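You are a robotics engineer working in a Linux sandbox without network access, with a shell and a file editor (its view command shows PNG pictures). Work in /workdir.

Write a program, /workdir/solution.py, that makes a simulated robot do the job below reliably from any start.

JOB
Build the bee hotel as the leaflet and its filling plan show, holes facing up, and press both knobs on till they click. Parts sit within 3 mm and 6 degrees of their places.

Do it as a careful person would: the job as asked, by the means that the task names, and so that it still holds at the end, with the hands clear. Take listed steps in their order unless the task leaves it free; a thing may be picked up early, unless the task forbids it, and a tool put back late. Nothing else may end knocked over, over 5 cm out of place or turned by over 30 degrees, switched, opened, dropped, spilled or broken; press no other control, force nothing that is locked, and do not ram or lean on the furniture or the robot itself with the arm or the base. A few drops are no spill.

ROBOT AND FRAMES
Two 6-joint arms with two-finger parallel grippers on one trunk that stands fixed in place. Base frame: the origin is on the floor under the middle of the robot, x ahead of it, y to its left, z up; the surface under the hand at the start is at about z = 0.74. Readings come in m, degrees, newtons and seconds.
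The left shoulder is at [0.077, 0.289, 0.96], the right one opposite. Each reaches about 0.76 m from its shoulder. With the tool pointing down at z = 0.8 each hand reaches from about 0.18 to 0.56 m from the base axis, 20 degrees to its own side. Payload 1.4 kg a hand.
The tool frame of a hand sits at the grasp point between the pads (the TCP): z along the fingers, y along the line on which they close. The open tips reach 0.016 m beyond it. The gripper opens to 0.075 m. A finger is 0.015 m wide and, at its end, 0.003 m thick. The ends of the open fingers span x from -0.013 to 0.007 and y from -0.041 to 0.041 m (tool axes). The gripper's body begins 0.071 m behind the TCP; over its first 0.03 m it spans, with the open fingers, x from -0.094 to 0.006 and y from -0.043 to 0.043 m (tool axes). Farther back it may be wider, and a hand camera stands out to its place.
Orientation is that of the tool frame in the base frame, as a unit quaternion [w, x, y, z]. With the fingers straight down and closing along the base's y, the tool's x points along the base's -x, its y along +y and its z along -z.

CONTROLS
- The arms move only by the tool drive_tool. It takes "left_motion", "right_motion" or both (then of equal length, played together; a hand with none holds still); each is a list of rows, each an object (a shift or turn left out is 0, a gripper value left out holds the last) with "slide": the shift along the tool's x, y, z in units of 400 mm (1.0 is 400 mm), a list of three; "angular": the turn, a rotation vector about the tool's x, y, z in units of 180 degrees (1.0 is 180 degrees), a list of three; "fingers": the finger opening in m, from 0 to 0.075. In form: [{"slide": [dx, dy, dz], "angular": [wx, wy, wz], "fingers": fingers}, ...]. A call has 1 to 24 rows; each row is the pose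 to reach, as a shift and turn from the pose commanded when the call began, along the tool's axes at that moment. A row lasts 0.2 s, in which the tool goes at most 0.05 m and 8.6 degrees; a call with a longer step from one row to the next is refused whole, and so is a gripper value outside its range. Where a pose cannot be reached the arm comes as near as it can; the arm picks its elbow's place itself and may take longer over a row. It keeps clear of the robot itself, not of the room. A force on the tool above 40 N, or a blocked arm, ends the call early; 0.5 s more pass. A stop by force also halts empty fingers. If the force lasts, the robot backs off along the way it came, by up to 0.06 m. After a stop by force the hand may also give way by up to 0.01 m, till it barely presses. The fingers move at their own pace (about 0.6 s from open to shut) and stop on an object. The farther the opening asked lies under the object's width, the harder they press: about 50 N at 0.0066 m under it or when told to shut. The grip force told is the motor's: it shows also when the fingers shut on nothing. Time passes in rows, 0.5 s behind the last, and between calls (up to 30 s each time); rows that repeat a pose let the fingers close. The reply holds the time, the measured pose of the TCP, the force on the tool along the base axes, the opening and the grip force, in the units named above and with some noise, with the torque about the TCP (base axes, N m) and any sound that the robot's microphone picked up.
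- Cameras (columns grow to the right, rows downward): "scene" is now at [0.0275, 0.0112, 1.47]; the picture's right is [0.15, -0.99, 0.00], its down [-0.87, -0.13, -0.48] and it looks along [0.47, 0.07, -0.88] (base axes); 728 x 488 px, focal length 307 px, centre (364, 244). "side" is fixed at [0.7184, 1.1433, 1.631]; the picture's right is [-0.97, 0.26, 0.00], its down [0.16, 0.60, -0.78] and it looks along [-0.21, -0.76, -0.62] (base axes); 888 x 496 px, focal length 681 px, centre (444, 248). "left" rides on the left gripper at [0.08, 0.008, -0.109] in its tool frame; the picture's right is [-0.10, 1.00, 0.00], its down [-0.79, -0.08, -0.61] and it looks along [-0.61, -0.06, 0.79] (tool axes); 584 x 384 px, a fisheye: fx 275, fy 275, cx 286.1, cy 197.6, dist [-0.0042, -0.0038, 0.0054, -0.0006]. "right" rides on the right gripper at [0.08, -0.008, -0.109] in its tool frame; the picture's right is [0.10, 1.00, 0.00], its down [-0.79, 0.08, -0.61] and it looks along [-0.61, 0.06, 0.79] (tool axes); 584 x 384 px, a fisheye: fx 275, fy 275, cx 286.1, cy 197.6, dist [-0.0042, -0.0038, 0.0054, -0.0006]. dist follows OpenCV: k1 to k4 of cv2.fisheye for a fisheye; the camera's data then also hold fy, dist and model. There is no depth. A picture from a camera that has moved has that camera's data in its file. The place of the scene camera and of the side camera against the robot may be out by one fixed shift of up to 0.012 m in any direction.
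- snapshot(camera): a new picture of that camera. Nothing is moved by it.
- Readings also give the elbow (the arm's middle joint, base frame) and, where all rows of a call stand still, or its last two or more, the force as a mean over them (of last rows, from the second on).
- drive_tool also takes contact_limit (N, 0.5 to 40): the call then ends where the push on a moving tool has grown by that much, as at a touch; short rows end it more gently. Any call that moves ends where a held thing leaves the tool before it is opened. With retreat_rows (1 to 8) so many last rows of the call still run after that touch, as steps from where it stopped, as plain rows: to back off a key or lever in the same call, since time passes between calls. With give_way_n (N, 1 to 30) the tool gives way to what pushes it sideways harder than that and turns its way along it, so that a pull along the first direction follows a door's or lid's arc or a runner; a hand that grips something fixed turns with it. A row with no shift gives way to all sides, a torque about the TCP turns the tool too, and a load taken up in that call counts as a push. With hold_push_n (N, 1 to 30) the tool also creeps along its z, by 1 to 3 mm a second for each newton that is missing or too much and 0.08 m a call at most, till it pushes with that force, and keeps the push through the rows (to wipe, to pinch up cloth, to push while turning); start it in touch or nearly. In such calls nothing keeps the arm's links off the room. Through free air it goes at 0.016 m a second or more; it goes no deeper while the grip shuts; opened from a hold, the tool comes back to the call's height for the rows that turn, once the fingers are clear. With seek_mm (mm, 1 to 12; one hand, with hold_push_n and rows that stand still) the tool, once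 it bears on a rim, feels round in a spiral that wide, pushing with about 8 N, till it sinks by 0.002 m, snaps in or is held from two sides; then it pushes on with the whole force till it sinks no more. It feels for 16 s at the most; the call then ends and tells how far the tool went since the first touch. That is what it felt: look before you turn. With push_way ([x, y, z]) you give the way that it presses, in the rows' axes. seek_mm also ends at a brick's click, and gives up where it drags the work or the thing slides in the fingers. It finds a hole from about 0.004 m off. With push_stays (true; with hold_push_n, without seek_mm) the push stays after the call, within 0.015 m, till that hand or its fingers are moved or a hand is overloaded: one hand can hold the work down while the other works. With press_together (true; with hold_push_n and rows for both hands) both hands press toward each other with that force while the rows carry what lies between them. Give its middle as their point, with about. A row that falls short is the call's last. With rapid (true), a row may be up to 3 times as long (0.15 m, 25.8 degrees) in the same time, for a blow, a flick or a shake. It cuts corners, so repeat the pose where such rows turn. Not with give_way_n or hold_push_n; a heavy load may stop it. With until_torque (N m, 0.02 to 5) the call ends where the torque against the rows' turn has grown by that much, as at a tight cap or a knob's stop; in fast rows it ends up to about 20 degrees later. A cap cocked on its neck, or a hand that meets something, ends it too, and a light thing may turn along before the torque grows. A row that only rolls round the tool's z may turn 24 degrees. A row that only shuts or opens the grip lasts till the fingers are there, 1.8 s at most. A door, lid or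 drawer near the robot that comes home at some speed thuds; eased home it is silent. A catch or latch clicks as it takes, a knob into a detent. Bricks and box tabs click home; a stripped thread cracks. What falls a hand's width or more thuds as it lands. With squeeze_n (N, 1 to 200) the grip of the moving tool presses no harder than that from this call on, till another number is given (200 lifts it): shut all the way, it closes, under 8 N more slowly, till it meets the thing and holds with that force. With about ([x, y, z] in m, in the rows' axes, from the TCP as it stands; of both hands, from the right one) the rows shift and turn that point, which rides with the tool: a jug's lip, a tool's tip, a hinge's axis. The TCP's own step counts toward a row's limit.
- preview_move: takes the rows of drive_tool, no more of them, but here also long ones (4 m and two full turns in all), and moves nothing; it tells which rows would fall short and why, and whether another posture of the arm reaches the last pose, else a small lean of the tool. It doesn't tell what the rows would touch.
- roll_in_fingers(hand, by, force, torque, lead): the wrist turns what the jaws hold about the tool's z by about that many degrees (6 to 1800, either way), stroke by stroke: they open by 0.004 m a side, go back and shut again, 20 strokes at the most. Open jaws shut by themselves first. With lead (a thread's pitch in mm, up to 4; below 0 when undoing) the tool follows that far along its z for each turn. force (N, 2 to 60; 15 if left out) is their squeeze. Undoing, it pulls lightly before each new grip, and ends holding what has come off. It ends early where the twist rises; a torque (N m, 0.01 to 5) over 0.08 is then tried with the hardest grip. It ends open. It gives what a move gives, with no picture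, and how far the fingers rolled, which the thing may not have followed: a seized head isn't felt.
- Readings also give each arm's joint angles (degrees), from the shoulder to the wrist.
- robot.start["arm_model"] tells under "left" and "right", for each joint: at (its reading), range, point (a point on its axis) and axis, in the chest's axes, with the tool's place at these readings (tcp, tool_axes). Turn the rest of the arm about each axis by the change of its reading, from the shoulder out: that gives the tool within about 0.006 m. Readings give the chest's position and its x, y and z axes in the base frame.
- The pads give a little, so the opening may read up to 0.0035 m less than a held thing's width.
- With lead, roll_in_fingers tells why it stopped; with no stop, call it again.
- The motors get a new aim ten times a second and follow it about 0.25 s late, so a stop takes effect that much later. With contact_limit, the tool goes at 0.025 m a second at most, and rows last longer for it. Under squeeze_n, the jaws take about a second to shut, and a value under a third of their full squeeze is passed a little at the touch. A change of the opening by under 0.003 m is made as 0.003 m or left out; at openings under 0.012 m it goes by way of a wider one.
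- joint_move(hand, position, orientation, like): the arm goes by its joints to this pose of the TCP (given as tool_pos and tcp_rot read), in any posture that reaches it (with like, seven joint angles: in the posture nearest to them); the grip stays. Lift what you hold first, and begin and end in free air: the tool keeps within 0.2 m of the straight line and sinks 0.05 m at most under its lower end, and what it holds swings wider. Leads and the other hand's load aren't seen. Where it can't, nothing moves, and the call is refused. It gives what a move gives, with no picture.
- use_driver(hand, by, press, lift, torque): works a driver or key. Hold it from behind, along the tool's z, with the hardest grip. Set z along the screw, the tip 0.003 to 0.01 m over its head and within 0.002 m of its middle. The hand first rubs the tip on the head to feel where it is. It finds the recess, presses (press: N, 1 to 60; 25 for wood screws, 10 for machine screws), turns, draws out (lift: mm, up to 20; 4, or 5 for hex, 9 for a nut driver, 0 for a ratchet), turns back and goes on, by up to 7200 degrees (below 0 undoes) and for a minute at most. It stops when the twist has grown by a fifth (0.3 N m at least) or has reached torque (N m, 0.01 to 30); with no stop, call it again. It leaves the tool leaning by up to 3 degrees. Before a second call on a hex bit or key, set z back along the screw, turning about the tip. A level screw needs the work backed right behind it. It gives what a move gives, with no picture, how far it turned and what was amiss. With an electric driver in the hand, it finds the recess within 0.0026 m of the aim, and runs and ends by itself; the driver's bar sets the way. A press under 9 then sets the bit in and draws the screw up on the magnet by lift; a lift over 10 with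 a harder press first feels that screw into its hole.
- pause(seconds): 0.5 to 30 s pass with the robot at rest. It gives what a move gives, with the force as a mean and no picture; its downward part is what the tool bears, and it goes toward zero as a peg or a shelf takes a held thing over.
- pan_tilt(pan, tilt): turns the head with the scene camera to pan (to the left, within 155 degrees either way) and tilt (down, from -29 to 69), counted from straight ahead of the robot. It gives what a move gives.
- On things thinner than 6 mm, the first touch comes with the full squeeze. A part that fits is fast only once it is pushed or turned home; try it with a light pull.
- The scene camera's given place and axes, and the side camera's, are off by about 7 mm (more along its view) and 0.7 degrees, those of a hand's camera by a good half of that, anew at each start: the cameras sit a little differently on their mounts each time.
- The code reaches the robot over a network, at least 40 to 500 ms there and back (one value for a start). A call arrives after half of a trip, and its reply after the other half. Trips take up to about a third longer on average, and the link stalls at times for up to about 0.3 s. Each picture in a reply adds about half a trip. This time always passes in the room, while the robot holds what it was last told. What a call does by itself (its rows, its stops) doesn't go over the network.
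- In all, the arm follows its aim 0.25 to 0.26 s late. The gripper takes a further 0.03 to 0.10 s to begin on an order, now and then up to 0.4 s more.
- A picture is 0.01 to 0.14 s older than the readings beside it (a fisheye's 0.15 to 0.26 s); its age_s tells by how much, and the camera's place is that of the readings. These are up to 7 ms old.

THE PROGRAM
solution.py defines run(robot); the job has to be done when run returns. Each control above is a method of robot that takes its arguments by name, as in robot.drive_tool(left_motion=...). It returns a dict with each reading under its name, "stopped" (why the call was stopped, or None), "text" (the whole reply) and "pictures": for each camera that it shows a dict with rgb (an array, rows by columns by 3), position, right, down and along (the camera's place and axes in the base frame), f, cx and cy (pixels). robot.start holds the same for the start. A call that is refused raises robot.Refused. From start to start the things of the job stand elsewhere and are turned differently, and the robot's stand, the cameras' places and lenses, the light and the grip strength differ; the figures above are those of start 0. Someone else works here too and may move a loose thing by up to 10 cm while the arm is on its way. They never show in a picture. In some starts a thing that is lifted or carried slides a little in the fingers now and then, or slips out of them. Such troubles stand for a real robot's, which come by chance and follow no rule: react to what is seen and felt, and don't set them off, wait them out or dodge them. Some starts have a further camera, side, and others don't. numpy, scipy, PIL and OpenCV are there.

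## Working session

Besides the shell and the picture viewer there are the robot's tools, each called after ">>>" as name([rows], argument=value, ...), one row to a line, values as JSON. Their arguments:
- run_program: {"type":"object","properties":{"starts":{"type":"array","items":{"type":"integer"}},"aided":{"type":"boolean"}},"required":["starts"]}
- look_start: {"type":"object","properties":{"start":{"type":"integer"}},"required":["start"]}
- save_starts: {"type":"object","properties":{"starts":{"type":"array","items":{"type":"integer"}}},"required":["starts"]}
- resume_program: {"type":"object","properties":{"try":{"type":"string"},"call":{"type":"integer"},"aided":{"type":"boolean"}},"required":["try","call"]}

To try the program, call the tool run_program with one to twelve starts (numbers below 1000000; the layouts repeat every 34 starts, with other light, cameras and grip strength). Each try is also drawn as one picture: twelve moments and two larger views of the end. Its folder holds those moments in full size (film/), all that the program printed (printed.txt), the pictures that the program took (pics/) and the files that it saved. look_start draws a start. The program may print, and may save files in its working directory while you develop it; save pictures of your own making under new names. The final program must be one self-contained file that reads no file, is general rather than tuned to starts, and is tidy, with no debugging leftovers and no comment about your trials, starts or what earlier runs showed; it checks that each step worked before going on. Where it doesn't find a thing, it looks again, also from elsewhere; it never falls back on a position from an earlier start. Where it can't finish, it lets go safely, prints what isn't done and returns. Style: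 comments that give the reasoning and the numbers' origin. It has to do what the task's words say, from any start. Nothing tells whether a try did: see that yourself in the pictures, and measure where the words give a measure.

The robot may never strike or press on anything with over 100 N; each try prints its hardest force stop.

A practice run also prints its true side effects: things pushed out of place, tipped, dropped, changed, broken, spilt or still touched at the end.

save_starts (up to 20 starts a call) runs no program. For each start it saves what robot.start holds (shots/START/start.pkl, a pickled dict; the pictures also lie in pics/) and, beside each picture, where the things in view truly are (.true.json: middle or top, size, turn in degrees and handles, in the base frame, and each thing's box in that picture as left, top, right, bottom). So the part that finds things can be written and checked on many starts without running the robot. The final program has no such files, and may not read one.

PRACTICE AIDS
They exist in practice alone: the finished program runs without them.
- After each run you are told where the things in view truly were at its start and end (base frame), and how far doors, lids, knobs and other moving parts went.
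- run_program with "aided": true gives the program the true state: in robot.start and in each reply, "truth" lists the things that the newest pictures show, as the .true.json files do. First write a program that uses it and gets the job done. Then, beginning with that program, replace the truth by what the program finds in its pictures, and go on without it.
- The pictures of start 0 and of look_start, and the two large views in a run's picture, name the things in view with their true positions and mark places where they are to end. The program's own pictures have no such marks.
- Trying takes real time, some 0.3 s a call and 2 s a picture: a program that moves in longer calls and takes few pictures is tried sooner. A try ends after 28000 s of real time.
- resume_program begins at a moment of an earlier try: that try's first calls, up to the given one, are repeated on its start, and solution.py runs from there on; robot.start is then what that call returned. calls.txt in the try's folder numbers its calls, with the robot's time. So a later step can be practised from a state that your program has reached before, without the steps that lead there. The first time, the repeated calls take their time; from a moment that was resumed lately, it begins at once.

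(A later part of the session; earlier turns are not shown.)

```bash
cd /workdir; wc -l src/*.py; cat src/90_build.py
```

```text
    15 src/00_head.py
    75 src/10_geometry.py
    76 src/20_kin.py
   158 src/30_shape.py
   150 src/40_view.py
   116 src/50_things.py
   123 src/55_find.py
   139 src/57_fallen.py
    95 src/60_map.py
   289 src/65_eyes.py
   142 src/70_arm.py
   148 src/80_plan.py
   183 src/82_hand.py
   197 src/86_insert.py
   281 src/90_build.py
  2187 total
# ---------------------------------------------------------------------------------------------
# The job.
# ---------------------------------------------------------------------------------------------

# The filling plan: its first row lies under the roof, its first column at the house's +y side.
FILLING_PLAN = [["log", "reeds", "block"], ["reeds", "log", "reeds"], ["block", "clay", "block"]]
ACROSS = turn(2, 90 * DEG)
ENOUGH_MERIT = 3                                # of a grip: twice the error of a slow move
MOST_TURNS = 12                                 # for one part; a fall takes three or four


def leaflet_steps():
    def cells(*kinds):
        return [Seat(kind, pose([(1 - row) * CELL_PITCH, (1 - column) * CELL_PITCH, FLOOR]), RIM - FLOOR)
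                for row, line_of_kinds in enumerate(FILLING_PLAN)
                for column, kind in enumerate(line_of_kinds) if kind in kinds]
    return {
        "long dividers": [Seat("long", pose([s * CELL_PITCH / 2, 0, FLOOR], ACROSS), RIM - FLOOR) for s in (1, -1)],
        "short dividers": [Seat("short", pose([0, s * CELL_PITCH / 2, FLOOR]), RIM - FLOOR) for s in (1, -1)],
        "clay and drilled blocks": cells("clay", "block"), "logs": cells("log"), "reed bundles": cells("reeds"),
        "bird guard": [Seat("guard", pose([0, 0, POST_TOP], ACROSS), PEG_TOP - POST_TOP)],
        "knobs": [Seat("knob", pose([0, s * PEG_OUT, KNOB_SEAT]), PEG_TOP - KNOB_SEAT) for s in (1, -1)],
    }


class Builder:
    """Merits are arrays by hand and by pitch."""

    def __init__(self, robot):
        self.robot, self.world = robot, Map()
        self.eyes = Eyes(robot, self.world)
        self.hands = [Hand(robot, hand, self.eyes) for hand in SIDE]
        self.uncalibrated = list(self.hands)
        self.steps, self.rack_drawn = leaflet_steps(), False
        self.tried = collections.defaultdict(int)           # how often each grip was chosen for each part
        self.searches = collections.Counter()

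    # -- Looking

    def look_for_lost(self, name, scene):
        """Looks from close by and from several sides, till two views or more agree on how it lies."""
        clues, last = [self.eyes.clues(name, scene)], self.eyes.once_lost[name]
        self.searches[name] += 1
        enough = 0.5, 0.4, 0.4 if self.searches[name] % 2 else 0.2      # every other search settles for less
        poses, _ = fallen_poses(name, clues, self.eyes.bodies(), last, False, self.eyes.random)
        point, support = put(poses[0], middle_of(name)), 0.0
        hand = self.hands[int(point[1] < 0)]
        for swing in np.array([25, -25, 55, -55]) * self.eyes.random.uniform(0.7, 1.2) * self.eyes.random.choice([DEG, -DEG]):
            hand.face(point, swing)
            close = self.eyes.survey(hand.hand)
            if name in self.eyes.known:
                break
            clues.append(self.eyes.clues(name, close))
            support = self.eyes.find_fallen(name, clues, last)
            point = put(self.world.pose(name), middle_of(name)) if support > 0.2 else last
            if len(clues) > 2 and support > enough[len(clues) - 3]:
                self.eyes.known.append(name)
                self.eyes.check_ends(close.view, name)
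                break
        hand.park()

    def look_for(self, names):
        """Looks from the head, and for what has fallen or is hidden from there, from the hands."""
        scene = self.eyes.survey("scene")
        for name in sorted(set(self.eyes.once_lost) - set(self.eyes.known)):     # wanted now or not, it may be in the way
            self.look_for_lost(name, scene)
        for hand in self.hands:
            for y in (0.55, 0.25, -0.05):
                if not set(names) <= set(self.eyes.known):
                    hand.face(np.array([self.eyes.random.uniform(0.33, 0.5), y * SIDE[hand.hand], TABLE]))
                    self.eyes.survey(hand.hand)
            hand.park()
        if "house" not in self.eyes.known:
            raise Setback("the house is not in sight")

    # -- Choosing

    def merits(self, grips, margins):
        """The worth of each pitch at its best yaw.  More than 14 mm or degrees of margin is no better."""
        return np.array([np.minimum(margins(hand), 14).max(-1) + grips.liking for hand in self.hands])

    def take_merits(self, part, grips, place=None):
        """Where the part is now, a grip that was tried before counts for less."""
        if place is None:
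            return self.take_merits(part, grips, self.world.pose(part)) - 2 * self.tried[part, grips]
        return self.merits(grips, lambda hand: hand.taking(part, place, grips.aims, grips).max(0))

    def leave_merits(self, part, grips, seat):
        merits = self.merits(grips, lambda hand: seat.margins(hand, part, grips.poses, grips.width))
        if seat.snaps:                          # pitched farther, 17 N bend the wrist till it counts as blocked
            merits -= np.maximum(PITCHES / DEG - 28, 0)
        return merits

    def choose(self, seats):
        """Shares the loose parts out among the seats; gives the best pair and its merits at both ends."""
        kinds = [seat.kind for seat in seats]
        parts = [name for name in self.eyes.known if kind_of(name) in kinds and self.world.parent[name] != "house"]
        if not parts:
            raise Setback("no part for this step is in sight")
        # One that is stuck in the house comes out first, and then one that has fallen.
        parts = ([part for part in parts if np.linalg.norm(self.world.between("house", part)[0][:2, 3]) < 0.12]
                 or [part for part in parts if part in self.eyes.once_lost] or parts)
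        takes = {part: self.take_merits(part, upright_grips(kind_of(part))) for part in parts}
        leaves = {seat: self.leave_merits(seat.kind, upright_grips(seat.kind), seat) for seat in seats}
        worth = {(part, seat): joint_merit(takes[part], leaves[seat]).max()
                 for part in parts for seat in seats if kind_of(part) == seat.kind}
        sharings = [[pair for pair in zip(parts, order) if pair in worth] for order in itertools.permutations(seats)]
        pairs = max(sharings, key=lambda pairs: sum(100 + max(worth[pair], -10) for pair in pairs))
        part, seat = max(pairs, key=worth.get)
        return part, seat, takes[part], leaves[seat]

    def free_spots(self, part, hand, lie):
        """Seats on the table, best first: with room round them, well in reach, and near the house."""
        kind, base, house = kind_of(part), arm_base(hand.hand), self.world.pose("house")[:3, 3]
        yaws = np.arange(4 // min(SYMMETRY[kind], 4) if is_upright(lie) else 4) * 90 * DEG
        spots = facing_away(patch(np.arange(-105, 176, 35), np.arange(-560, 561, 35), [0]) + [*house[:2], TABLE], base)
        spots = (spots[:, None] @ pose(R=turn(2, yaws))).reshape(-1, 4, 4)
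        footprints = put(spots, np.vstack([put(lie, part_points(kind)), [0, 0, 0]]) * [1, 1, 0])
        room = np.min([clearance(self.eyes.bodies([part, "robot"]), footprints + UP * z * MM) for z in (3, 31)], 0)
        room = np.minimum(room, footprints[..., 0].min(1) - self.eyes.front - 55 * MM)
        detour = (abs(np.linalg.norm((spots[:, :3, 3] - base)[:, :2], axis=1) - 0.42)
                  + 0.3 * np.linalg.norm(spots[:, :3, 3] - house, axis=1))
        detour += self.eyes.random.uniform(0, 0.05, len(spots))     # so that a second try takes another spot
        best = np.argsort(detour + 20 * (30 * MM - room))[:30 * len(yaws)]
        return [Seat(kind, T, holder=None, lie=lie) for T in spots[best]]

    def stopover(self, part, lie, first, second, shun=()):
        """A spot that suits two grips, each given with its merits at the other end: the one that brings
        the part, and the one that takes it on.  Gives their joint merit, the spot and its merits."""
        (grips, takes), (next_grips, next_leaves) = first, second
        best, hopes = (-np.inf, None, None), np.minimum([takes.max(), next_leaves.max()], 10)
        for spot in self.free_spots(part, self.hands[takes.max(1).argmax()], lie):
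            leaves = self.leave_merits(part, grips, spot)
            there = min(np.minimum(takes, leaves).max(), 10)
            if joint_merit(there, hopes[1]) > best[0] and all(np.linalg.norm(spot.pose[:3, 3] - at) > 0.2 for at in shun):
                onward = min(np.minimum(self.take_merits(part, next_grips, spot.pose @ lie), next_leaves).max(), 10)
                best = max(best, (joint_merit(there, onward), spot, leaves), key=lambda entry: entry[0])
            if best[0] > joint_merit(*hopes) - 0.2:
                break
        return best

    # -- Doing

    def draw_rack(self):
        """A board may stand too near the robot's deck for the fingers.  The rack is then drawn out by
        another board, once and by 30 mm at most: things may end 50 mm from where they stood."""
        merits = {board: self.take_merits(board, upright_grips(kind_of(board))) for board in self.eyes.held_by("rack")}
        board = max(merits, key=lambda board: merits[board].max())
        side, pitch = np.unravel_index(merits[board].argmax(), merits[board].shape)
        hand, slot, rack = self.hands[side], self.world.local[board], self.world.pose("rack")
        pulls = np.arange(30, 0, -4)[:, None] * MM * rack[:3, 1] * np.sign(rack[0, 1])
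        bulk = put(pose(pulls) @ rack, patch(np.linspace(-86, 86, 13), np.linspace(-85, 85, 13), [10]))
        pull = pulls[np.argmax(np.minimum(clearance(self.eyes.bodies(["robot", "rack", *merits]), bulk), 3 * MM))]
        note("draw", part=board, pull=pull / MM)  #dbg
        hand.grasp(board, upright_grips(kind_of(board)), pitch)
        self.rack_drawn = True
        wanted = hand.angles_for(shifted(hand.tool, pull))
        for _ in range(3):                                  # the arm yields by 20 mm before the rack's 4 N do
            hand.follow([hand.goal + wanted - hand.angles], SLOW, touching=True)
        drawn = self.world.pose(board)[:3, 3] - put(self.world.pose("rack"), slot[:3, 3])
        self.world.add("rack", None, shifted(self.world.pose("rack"), drawn * [1, 1, 0]), on_table("rack", 4, 2))
        hand.glide(SLOW, hand.tool)                         # takes the strain off before the fingers open
        hand.let_go("rack", slot, SLOT_PLAY)

    def carry(self, part, grips, seat, takes, leaves):
        merits = joint_merit(takes, leaves)
        side, pitch = np.unravel_index(merits.argmax(), merits.shape)
        note("choose", part=part, hand=side, pitch=(PITCHES if len(grips.poses) == 9 else np.tile(TURNING_PITCHES, 4))[pitch] / DEG, i=pitch, n=len(grips.poses) + (grips is not upright_grips(kind_of(part)) and len(grips.poses) == 9), take=takes[side, pitch], leave=leaves[side, pitch], to=seat.holder or seat.pose[:2, 3] / MM, lie=seat.lie[2, 2])  #dbg
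        if min(takes[side, pitch], leaves[side, pitch]) < -15:
            self.eyes.forget(part)              # a closer look may show more room
            raise Setback(f"there is no room to take {part} and set it down")
        self.tried[part, grips] += merits == merits.max()
        self.hands[side].grasp(part, grips, pitch)
        self.hands[side].rise()
        Insertion(self.hands[side], seat).carry_out()

    def make_room(self, part):
        """Sets aside a part that keeps the hands from a fallen one.  False if there is none."""
        at, known = self.world.pose(part)[:3, 3], self.eyes.known
        near = {name: np.linalg.norm(self.world.pose(name)[:3, 3] - at) for name in known
                if name != part and kind_of(name) in GRIPPING and self.world.parent[name] != "house"}
        for other in sorted(near, key=near.get)[:3]:
            self.eyes.known = [name for name in known if name != other]
            freed = max(self.take_merits(part, grips).max() for grips in rescue_grips(kind_of(part)))
            self.eyes.known, grips = known, upright_grips(kind_of(other))
            takes = self.take_merits(other, grips)
            if min(freed, takes.max()) > ENOUGH_MERIT:
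                _, spot, leaves = self.stopover(other, np.eye(4), (grips, takes), (grips, takes), [at])
                self.carry(other, grips, spot, takes, leaves)
                return True
        return False

    def turn_over(self, part, seat_merits):
        """Stands a fallen part up on a free spot or, if no grip allows that, lays it there more handily."""
        kind, (upright, lying, _) = kind_of(part), lies_of(part)
        options = [(grips, self.take_merits(part, grips)) for grips in rescue_grips(kind)]
        most = max(takes.max() for _, takes in options)
        if most < 1 and self.make_room(part):
            return
        options = [(grips, takes) for grips, takes in options if takes.max() >= min(most, 1)]
        plans = [(*self.stopover(part, upright, option, (upright_grips(kind), seat_merits)), *option) for option in options]
        if max(plan[0] for plan in plans) < min(most, 4) and kind in TURNING:
            turning = turning_grips(kind)       # those stand it up that point down it by 60 degrees or less
            onward = turning, np.where(turning.poses[:, 0, 2, 2] < -0.5, 10, -20)
            for option in options:
                worth, *rest = self.stopover(part, lying, option, onward)
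                plans.append((worth - 2, *rest, *option))
        _, spot, leaves, grips, takes = max(plans, key=lambda plan: plan[0])
        self.carry(part, grips, spot, takes, leaves)

    def move_one(self, seats):
        """Brings a part to its seat or, if no one grip serves at both ends, to a stopover."""
        part, seat, takes, leaves = self.choose(seats)
        grips, direct = upright_grips(seat.kind), np.minimum(takes, leaves).max()
        if takes.max() < ENOUGH_MERIT and self.world.parent[part] == "rack" and not self.rack_drawn:
            return self.draw_rack()
        if direct < ENOUGH_MERIT and part in self.eyes.once_lost:
            if takes.max() < ENOUGH_MERIT or not is_upright(self.world.pose(part)):
                return self.turn_over(part, leaves)
        if direct < min(ENOUGH_MERIT, takes.max() - 2, leaves.max() - 2):
            worth, spot, there = self.stopover(part, np.eye(4), (grips, takes), (grips, leaves))
            if worth > joint_merit(takes, leaves).max() + 0.5:
                seat, leaves = spot, there
        self.carry(part, grips, seat, takes, leaves)

    def clear_hands(self):
        """Lifts the hands, sets what a setback has left in one of them on a free spot, and parks."""
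        for hand in self.hands:
            hand.check_grip()
            if hand.bottom() < SAFE_HEIGHT - 10 * MM:
                hand.rise()
            if hand.part:
                grips = symmetries(hand.part) @ inv(self.world.local[hand.part])
                spots = [spot for lie in lies_of(hand.part)[:2] for spot in self.free_spots(hand.part, hand, lie)]
                Insertion(hand, max(spots, key=lambda spot: min(
                    spot.margins(hand, hand.part, grips, hand.gripped_width).max(), 8))).carry_out()
            hand.park()
            hand.synchronise()                              # a stop of either arm resets the aims of both

    def advance(self, seats):
        """One more turn of looking and doing."""
        self.clear_hands()
        if self.uncalibrated:
            self.robot.pan_tilt(pan=0, tilt=60)             # this takes in the whole table
            self.look_for(KIT)
            while self.uncalibrated:
                self.uncalibrated[0].calibrate()
                self.uncalibrated.pop(0).park()
        self.look_for([name for name in KIT if kind_of(name) in (seat.kind for seat in seats)])
        self.move_one(seats)

    def open_seats(self, title):
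        return [seat for seat in self.steps[title] if not seat.is_filled(self.eyes)]

    def build(self):
        for title, seats in self.steps.items():
            for _ in range(MOST_TURNS * len(seats)):
                try:
                    self.advance(self.open_seats(title))
                except Setback as setback:
                    print(f"{title}: {setback}")
                    note("SETBACK", text=str(setback))  #dbg
                if not self.open_seats(title):
                    break
            else:
                if DBG.get("go on"): continue  #dbg
                return
            if DBG.get("until") == title: return  #dbg


def run(robot):
    builder = Builder(robot)
    builder.build()
    for _ in range(3):
        try:
            builder.clear_hands()
            break
        except Setback as setback:
            print(setback)
    undone = [title for title in builder.steps if builder.open_seats(title)]
    print("Not done: " + ", ".join(undone) if undone else "The bee hotel is built and both knobs have clicked.")
```

```bash
cd /workdir; cat src/86_insert.py; cat src/82_hand.py
```

```text
# ---------------------------------------------------------------------------------------------
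# Putting a part in.  The gaps, 0.7 to 1.2 mm a side, are no wider than the arm's errors, so a
# part goes in leaning: its lowest corner dips well inside the opening, is swept into the
# opening's corner, and the part is stood up as it sinks.  The arm's springs take up the rest.
# ---------------------------------------------------------------------------------------------

# For each kind: the leading corner, and keys of the way in.  A key is the corner's shift from its
# place (x, y, and z from where it meets the rim; mm), the lean toward x and y, and the yaw.
# The sweeps overshoot by 4 to 6 mm, which presses with about 1 N; the house slides at 3 N.
STRAIGHT_IN = (0, 0), [(0, 0, 5, 0, 0, 0), (0, 0, -5, 0, 0, 0)]
CORNER_FIRST = [(-3.7, -3.7, 5, 7, 7, 0), (-3.7, -3.7, -5, 7, 7, 0), (4, 4, -8, 7, 7, 0), (3, 3, -13, 4, 4, 0),
                (1, 1, -20, 0, 0, 0)]
ENTRIES = {
    # One end finds its groove; the other is lowered over the middle of its own, and swung home.
    "long": ((86, 6), [(-3.8, -3.3, 5, 4.5, 22, 0), (-3.8, -3.3, -3.5, 4.5, 22, 0), (2, -1.5, -4.5, 4.5, 22, 0),
                       (3, 7, -7, 4.5, 22, 0.8), (7, 7, -8, 4.5, 22, 1.6), (7, 6, -8, -0.3, 22, 1.6),
                       (7, 7, -9, -0.6, 22, -0.7), (4, 5, -13, 0, 10, -0.2), (0, 0, -20, 0, 0, 0)]),
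    # One end slides down the wall, which leads the notches over the long dividers one by one.
    "short": ((80, 0), [(-3, 0, 5, 5, 0, 0), (-3, 0, -3, 5, 0, 0), (5, 0, -5, 5, 0, 0), (4, 0, -18, 5, 0, 0),
                        (1, 0, -22, 0, 0, 0)]),
    "block": ((22, 22), CORNER_FIRST), "clay": ((22, 22), CORNER_FIRST),
    "log": ((15.6, 15.6), CORNER_FIRST), "reeds": ((15.2, 15.2), CORNER_FIRST),
    "guard": STRAIGHT_IN, "knob": STRAIGHT_IN,              # the pegs' rounded tops lead them
}
PRESSES = (4, 8, 12, 15, 19, 24, 30)                        # newtons; push fits take up to 30


class Seat:
    """A place for a part: a level frame on a holder (None is the table), how far over that the part
    first meets anything, and how it is to lie there."""

    def __init__(self, kind, T, entry=0.0, holder="house", lie=np.eye(4)):
        self.kind, self.pose, self.entry, self.holder, self.lie = kind, T, entry, holder, lie
        self.snaps = kind == "knob" and holder is not None

    def is_filled(self, eyes):
        """Only a part that is seated hangs on the house in the map; seats lie 58 mm apart or more."""
        return any(np.linalg.norm(eyes.world.local[part][:3, 3] - self.pose[:3, 3]) < 20 * MM
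                   for part in eyes.held_by("house") if kind_of(part) == self.kind)

    def margins(self, hand, name, grips, width):
        place = hand.world.pose(self.holder) @ self.pose @ self.lie
        return hand.rate(name, place, grips, width, LEAVE_GAP, self.entry + 8 * MM)


class Insertion:
    """Brings the part in a hand's fingers into a seat and lets it go there."""

    def __init__(self, hand, seat):
        self.hand, self.seat, self.part = hand, seat, hand.part
        self.eyes, self.world = hand.eyes, hand.world
        self.corner, self.keys = ENTRIES[seat.kind] if seat.holder else STRAIGHT_IN
        self.spin, self.sides, self.key = np.eye(4), (1, 1), np.zeros(6)

    def place(self):
        return self.world.pose(self.seat.holder) @ self.seat.pose

    def grip(self):
        return inv(self.world.local[self.part])

    def tools(self, keys):
        """Tool poses for keys, mirrored so that the corner on the chosen sides leads."""
        sx, sy = self.sides
        keys = np.asarray(keys, float) * [sx, sy, 1, sx, sy, sx * sy]
        corner = np.r_[np.multiply(self.corner, self.sides), 0] * MM
        x, y, yaw = np.moveaxis(keys[..., 3:] * DEG, -1, 0)
        part = pose(corner + keys[..., :3] * MM + UP * self.seat.entry, turn(2, yaw) @ turn(1, x) @ turn(0, -y))
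        return self.place() @ part @ pose(-corner) @ self.spin @ self.grip()

    def room(self, sides):
        self.sides, bodies = sides, self.eyes.bodies([self.part])
        tools = self.tools(self.keys)
        return min(self.hand.joint_room(tools).min(), self.hand.free_room(tools, self.hand.width, bodies).min())

    def height(self):
        """Of the part over the rim, in millimetres."""
        note("at", part=self.part, off=off(inv(self.place()) @ self.world.pose(self.part) @ inv(self.spin)), force=self.hand.reply[self.hand.hand + "_wrist_force"])  #dbg
        return ((self.world.pose(self.part) @ inv(self.spin))[2, 3] - self.place()[2, 3] - self.seat.entry) / MM

    def look(self):
        """Measures the part in the fingers and the house in one picture.  False if the house has moved."""
        view = self.eyes.picture(self.hand.hand)
        self.hand.measure_held(view)
        if self.seat.holder and self.hand.has_slid():
            raise Setback(f"{self.part} has slid in the fingers")
        if not self.seat.holder or self.eyes.measure_house(view):
            return True
        if not self.eyes.find_house("scene"):
            self.eyes.find_house(self.hand.hand)
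        return False

    def lead_through(self, keys, top):
        keys = np.vstack([self.key, keys])
        steps = np.vstack([np.linspace(a, b, 6)[1:] for a, b in zip(keys, keys[1:])])
        self.hand.follow(self.hand.angles_for(self.tools(steps)), top, touching=True)
        self.key = keys[-1]

    def hover(self, attempt):
        """Goes to the first key.  Each attempt leads with another corner, as far as there is room."""
        turns = symmetries(self.part)
        margins = self.seat.margins(self.hand, self.part, turns @ self.grip(), self.hand.gripped_width)
        if margins.max() < -2 and self.seat.holder:
            raise Setback(f"this grip on {self.part} does not suit its place")
        self.spin = self.seat.lie @ turns[margins.argmax()]
        seated = self.place() @ self.spin @ self.grip()
        self.hand.travel(self.hand.angles_for(way_up(seated, self.place()[2, 3])[-1]))
        if not self.look():
            return False
        rooms = {sides: self.room(sides) for sides in itertools.product((1, -1), repeat=2)}
        fitting = [sides for sides in sorted(rooms, key=rooms.get, reverse=True)
                   if rooms[sides] >= min(3, max(rooms.values()))]
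        self.sides, self.key = fitting[attempt % len(fitting)], np.array(self.keys[0])
        note("hover", sides=self.sides, room=rooms[self.sides])  #dbg
        self.hand.glide(STEADY, shifted(self.tools(self.key), 10 * MM * UP))
        if not self.look():
            return False
        # What the arm lacks after this slow descent it would also lack in the next.
        self.hand.glide(SLOW, shifted(self.tools(self.key), 7 * MM * UP), self.tools(self.key))
        self.hand.trim = self.hand.goal - self.hand.angles
        note("trim", trim=self.hand.trim / DEG * 10)  #dbg
        return True

    def jiggle(self, height, radius):
        """Two circles with a little twist, leaning on whatever is in the way with under 2 N."""
        note("wiggle")  #dbg
        angle = np.linspace(0, 4 * np.pi, 17)
        size = radius * np.minimum(1, np.minimum(angle, angle[::-1]))
        self.lead_through(np.c_[size * np.cos(angle), size * np.sin(angle), np.full(17, height - 4.5),
                                np.zeros((17, 2)), 0.2 * size * np.sin(1.5 * angle)], SLOW)

    def enter(self):
        """True once the part is down; a knob need only be over its peg, since it is pressed later."""
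        floor = -self.seat.entry / MM
        down = -2.5 if self.seat.snaps else floor + 2.5
        self.height()  #dbg
        self.lead_through(self.keys[1:], CREEP)
        radii = [4.5, 7]
        while (height := self.height()) > down and self.seat.holder:
            if height < self.key[2] + 3:                    # it has followed so far
                self.lead_through([[0, 0, max(height - 20, floor - 4), 0, 0, 0]], SLOW)
            elif height < min(floor + 7, -12):              # nothing is there to stop it but the floor
                break
            elif radii:
                self.jiggle(height, radii.pop(0))
            else:
                return False
        return True

    def press_home(self):
        """Presses harder and harder till the click is heard."""
        self.hand.sounds = ""
        try:
            self.lead_through([[0, 0, -self.seat.entry / MM, 0, 0, 0]], CREEP)
            for push in PRESSES:
                if "snap" not in self.hand.sounds:
                    self.hand.press(push)
                    self.height()  #dbg
            self.hand.press(0)
        except Setback:                                     # a hard push may end as "blocked"
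            if "snap" not in self.hand.sounds and not self.hand.check_grip():
                raise
        if "snap" not in self.hand.sounds:
            self.hand.let_go(None, self.place() @ self.spin, spread((1, 1, 4), 2))
            raise Setback(f"{self.part} does not click")

    def release(self):
        """Lets go, and checks from above that the part sits within the task's 3 mm and 6 degrees."""
        seat, seated = self.seat, self.seat.pose @ self.spin
        self.hand.let_go(seat.holder, seated, spread(1, 1) if seat.holder else on_table(self.part, 2, 2, seated))
        view = self.eyes.picture(self.hand.hand)
        if seat.holder:
            self.eyes.measure_house(view)
        if self.eyes.measure(view, self.part, spread((2, 2, 10), 3)):
            self.eyes.before = None
        error = motion_of(inv(seated) @ self.world.local[self.part])
        note("placed", part=self.part, off=off(motion(error)))  #dbg
        off_seat = np.linalg.norm(error[:3]) > 3.5 * MM or np.linalg.norm(error[3:]) > 6 * DEG
        # A click is surer than a picture, and a pull on a knob that is fast would lift the house.
        if seat.holder and off_seat and not seat.snaps:
            self.world.hang(self.part, None)                # it counts as loose, and is taken up again
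            raise Setback(f"{self.part} is not seated")

    def carry_out(self):
        for attempt in range(4):
            entered = self.hover(attempt) and self.enter()
            self.world.loosen("house", spread((1, 1, 0), (0, 0, 0.5)))
            if entered:
                break
            note("retry")  #dbg
            self.hand.rise()
        else:
            raise Setback(f"{self.part} does not go in")
        if self.seat.snaps:
            self.press_home()
        self.release()


# ---------------------------------------------------------------------------------------------
# A hand: an arm with its camera and the map.  Only one hand is over the table at a time.
# ---------------------------------------------------------------------------------------------

LEAST_MARGIN = -1.5                                         # the soft arm and the pads give that much
PARK = np.array([100, -10, 5, -10, 0, 0]) * DEG             # swung out to the side, off the table


def sliding(grip, drop, swivel):
    """The doubt of a held part, which its weight may draw down between the pads, or swivel there.
    The camera sees the pads edge on, and could not tell a shift along them from these two."""
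    level = unit(np.cross(grip[:3, 1], UP))
    pads = adjoint(pose(put(grip, PAD), np.c_[level, np.cross(UP, level), UP]))
    return pads @ spread((0.6, 0.6, drop), (0.4, swivel, 0.4)) @ pads.T


class Hand(Arm):
    def __init__(self, robot, hand, eyes):
        super().__init__(robot, hand, eyes.world)
        self.eyes, eyes.arms[hand] = eyes, self
        self.gripped, self.gripped_width = None, 0.0        # the held part's pose and width when the fingers shut

    @property
    def part(self):
        return next(iter(self.eyes.held_by(self.hand)), None)

    # -- Moves in free air

    def travel(self, angles, opening=None):
        load = put(self.world.local[self.part], part_points(kind_of(self.part))) if self.part else TIPS
        zero = self.world.zero[self.hand]
        way = route(self.hand, self.angles + zero, angles + zero, self.eyes.bodies([self.part]), load)
        self.follow(way[1:] - zero, opening=opening)

    def glide(self, top, *tools):
        """In straight lines through tool poses nearby."""
        way = [blend(A, B, t) for A, B in zip((self.tool, *tools), tools) for t in np.linspace(0, 1, 9)[1:]]
        self.follow(self.angles_for(np.array(way)), top)

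    def bottom(self):
        return lowest(self.part, self.world.pose(self.part)) if self.part else put(self.tool, TIPS)[:, 2].min()

    def rise(self):
        self.follow(self.angles_for((way_up(self.tool, self.bottom()) if self.part else way_out(self.tool))[1:]), STEADY)

    def park(self):
        parked = PARK * [SIDE[self.hand], 1, 1, 1, 1, 1]
        if abs(self.angles - parked).max() > 5 * DEG:
            self.travel(parked)

    def face(self, point, swing=0.0):
        """Holds the camera high, toward a point on the table, and swung round that point."""
        way = (point - arm_base(self.hand)) * [1, 1, 0]
        at = arm_base(self.hand) + unit(way) * np.clip(np.linalg.norm(way) - 0.08, 0.23, 0.45)
        pitch = np.interp(np.linalg.norm(way), (0.2, 0.36, 0.54, 0.7), (-8, 20, 20, 40)) * DEG
        tool = pose(at, tool_turned(np.arctan2(way[1], way[0]), pitch))
        self.travel(self.angles_for(pose(point, turn(2, swing)) @ pose(-point) @ tool), 0.075)

    def calibrate(self):
        """One look at its own fingers and at the house takes out most of an arm's errors."""
        self.face(self.world.pose("house")[:3, 3])
        view = self.eyes.picture(self.hand)
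        self.eyes.measure_fingers(view, self.hand)
        if not self.eyes.measure(view, "house"):
            raise Setback(f"the {self.hand} hand does not see the house")
        self.eyes.measure_around(view)

    # -- Rating grips

    def joint_room(self, tools):
        return slack(inverse(self.hand, tools) - self.world.zero[self.hand]) / DEG

    def free_room(self, tools, opening, bodies):
        """In millimetres.  The robot keeps clear of itself by its readings, errors and all."""
        as_read = forward(self.hand, self.angles_for(tools))
        return np.minimum(hand_clearance(bodies, tools, opening),
                          hand_clearance([(KEPT_CLEAR, np.eye(4))], as_read, opening)) / MM

    def rate(self, name, place, grips, width, gap, straight):
        """The worst margin, in millimetres of room or degrees of joint range, that each grip has at a
        place: on the empty hand's way, and on the loaded one's, which must begin with a straight rise."""
        tools, bodies, kind = place @ grips, self.eyes.bodies([name]), kind_of(name)
        margins = self.joint_room(np.array([tools, shifted(tools, UP * straight), backed_off(tools, 25 * MM)])).min(0)
        tips = clearance([*bodies, (SHAPES[kind], place)], put(tools, fingertips(width + 2 * gap)))
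        margins = np.minimum(margins, 5 * tips / MM)
        some = margins > LEAST_MARGIN
        if some.any():
            empty = forward(self.hand, nearest_angles(self.hand, way_out(tools[some])))
            loaded = forward(self.hand, nearest_angles(self.hand, way_up(tools[some], lowest(name, place))))
            room = np.minimum(self.free_room(empty, width + 2 * gap, bodies), self.free_room(loaded, width, bodies))
            parts = loaded @ inv(grips[some])[:, None]
            risen = parts[..., 2, 3] > place[2, 3] + straight + 10 * MM
            room = np.where(risen, np.minimum(room, clearance(bodies, put(parts, part_points(kind))) / MM + 4), room)
            margins[some] = np.minimum(margins[some], room.min(-1))
        return np.where(margins > LEAST_MARGIN, margins, margins - 20)

    def taking(self, name, place, aims, grips):
        """Margins with the usual gap and, if need be, with the narrow one, which is then a margin itself."""
        margins = [self.rate(name, place, aims, grips.width, grips.gaps[0], 25 * MM)]
        for gap in grips.gaps[1:]:
            if margins[0].max() < gap / MM:
                margins.append(np.minimum(self.rate(name, place, aims, grips.width, gap, 25 * MM), gap / MM))
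        return np.array(margins)

    # -- Taking and letting go

    def sight(self, part):
        """A part that has fallen may also be tilted, or the other way up, and must match more closely."""
        view, fell = self.eyes.picture(self.hand), part in self.eyes.once_lost
        if not self.eyes.in_sight(view, part):
            return
        if self.world.parent[part] == "rack":
            self.eyes.measure(view, "rack", on_table("rack", 8, 4))
        leeways = [on_table(part, 10, 20 if is_small(part) else 5, self.world.pose(part))] + [spread(4, 6)] * fell
        if not self.eyes.measure(view, part, *leeways, least=GOOD_MATCH + 0.12 * fell):
            self.eyes.forget(part)
            raise Setback(f"{part} is not where it was")
        if fell and not self.eyes.check_ends(view, part):
            raise Setback(f"{part} has its holes at the other end")
        self.eyes.measure_around(view)

    def grasp(self, part, grips, pitch):
        margins = self.taking(part, self.world.pose(part), grips.aims[pitch], grips)
        if margins.max() < LEAST_MARGIN:
            raise Setback(f"there is no room to take {part}")
        narrow, yaw = np.unravel_index(margins.argmax(), margins.shape)
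        gap, aim, width = grips.gaps[narrow], grips.aims[pitch, yaw], grips.width
        if narrow: note("approach", n=narrow, margin=margins.max())  #dbg

        def target():
            return self.world.pose(part) @ aim

        self.travel(self.angles_for(way_out(target())[-1]), width + 2 * gap)
        self.sight(part)
        self.glide(FAST, backed_off(target(), 36 * MM))
        self.sight(part)
        self.glide(SLOW, target())
        if np.linalg.norm(self.tool[:3, 3] - target()[:3, 3]) > 8 * MM:        # thrice the usual miss
            self.eyes.forget(part)
            raise Setback(f"something keeps the hand from {part}")
        self.grip(0)
        note("grip", part=part, width=self.width / MM, off=off(inv(target()) @ self.tool))  #dbg
        if abs(self.width - width) > 5 * MM:
            self.eyes.forget(part)
            self.grip(min(max(self.width, width) + 2 * gap, 0.075))
            raise Setback(f"the fingers missed {part}")
        # The pads have centred the part and squared it up; along them it stays as it was met.
        missed = motion_of(self.world.between(self.hand, part)[0] @ aim) * [1, 0, 1, 0, 1, 0]
        self.gripped = motion(missed) @ inv(grips.poses[pitch, yaw])
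        self.gripped_width, self.weight = width, GRIPPING[kind_of(part)][2]
        self.world.add(part, self.hand, self.gripped, spread(1, 1))
        self.eyes.seen_close.add(part)

    def measure_held(self, view):
        """Starts from the pose at the grip each time: like pictures have like errors, which would add up."""
        mount = self.world.local[view.camera]
        screens = [(gripper_shape(round(self.width, 3))[0], inv(mount), 0.0)]
        fit, loose = (Fit(view, SHAPES[kind_of(self.part)], inv(mount) @ self.gripped,
                          sliding(inv(self.gripped), *doubt), screens) for doubt in ((4, 1), (9, 7)))
        if loose.match > fit.match + 0.08:
            fit = loose
        note_fit(self.eyes, view, self.part, fit, 0); note("held", part=self.part, loose=fit is loose, off=off(inv(self.gripped) @ mount @ fit.pose))  #dbg
        if fit.match > GOOD_MATCH:
            self.world.add(self.part, self.hand, mount @ fit.pose, spread(1, 1))

    def has_slid(self):
        """Whether the part hangs by under half of its grip, and would swivel at a touch."""
        return (inv(self.gripped) @ self.world.local[self.part])[2, 3] < -11 * MM

    def check_grip(self):
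        """Strikes a part from the map if the fingers have shut where it was."""
        if self.part and self.width < self.gripped_width - 5 * MM:
            self.eyes.forget(self.part)
            self.weight = 0.0
        return self.part is not None

    def let_go(self, holder, T, doubt):
        self.world.add(self.part, holder, T, doubt)
        self.weight = 0.0
        self.grip(self.width + 2 * LEAVE_GAP + 1.5 * MM)    # the pads spring back by that much
        self.rise()
```

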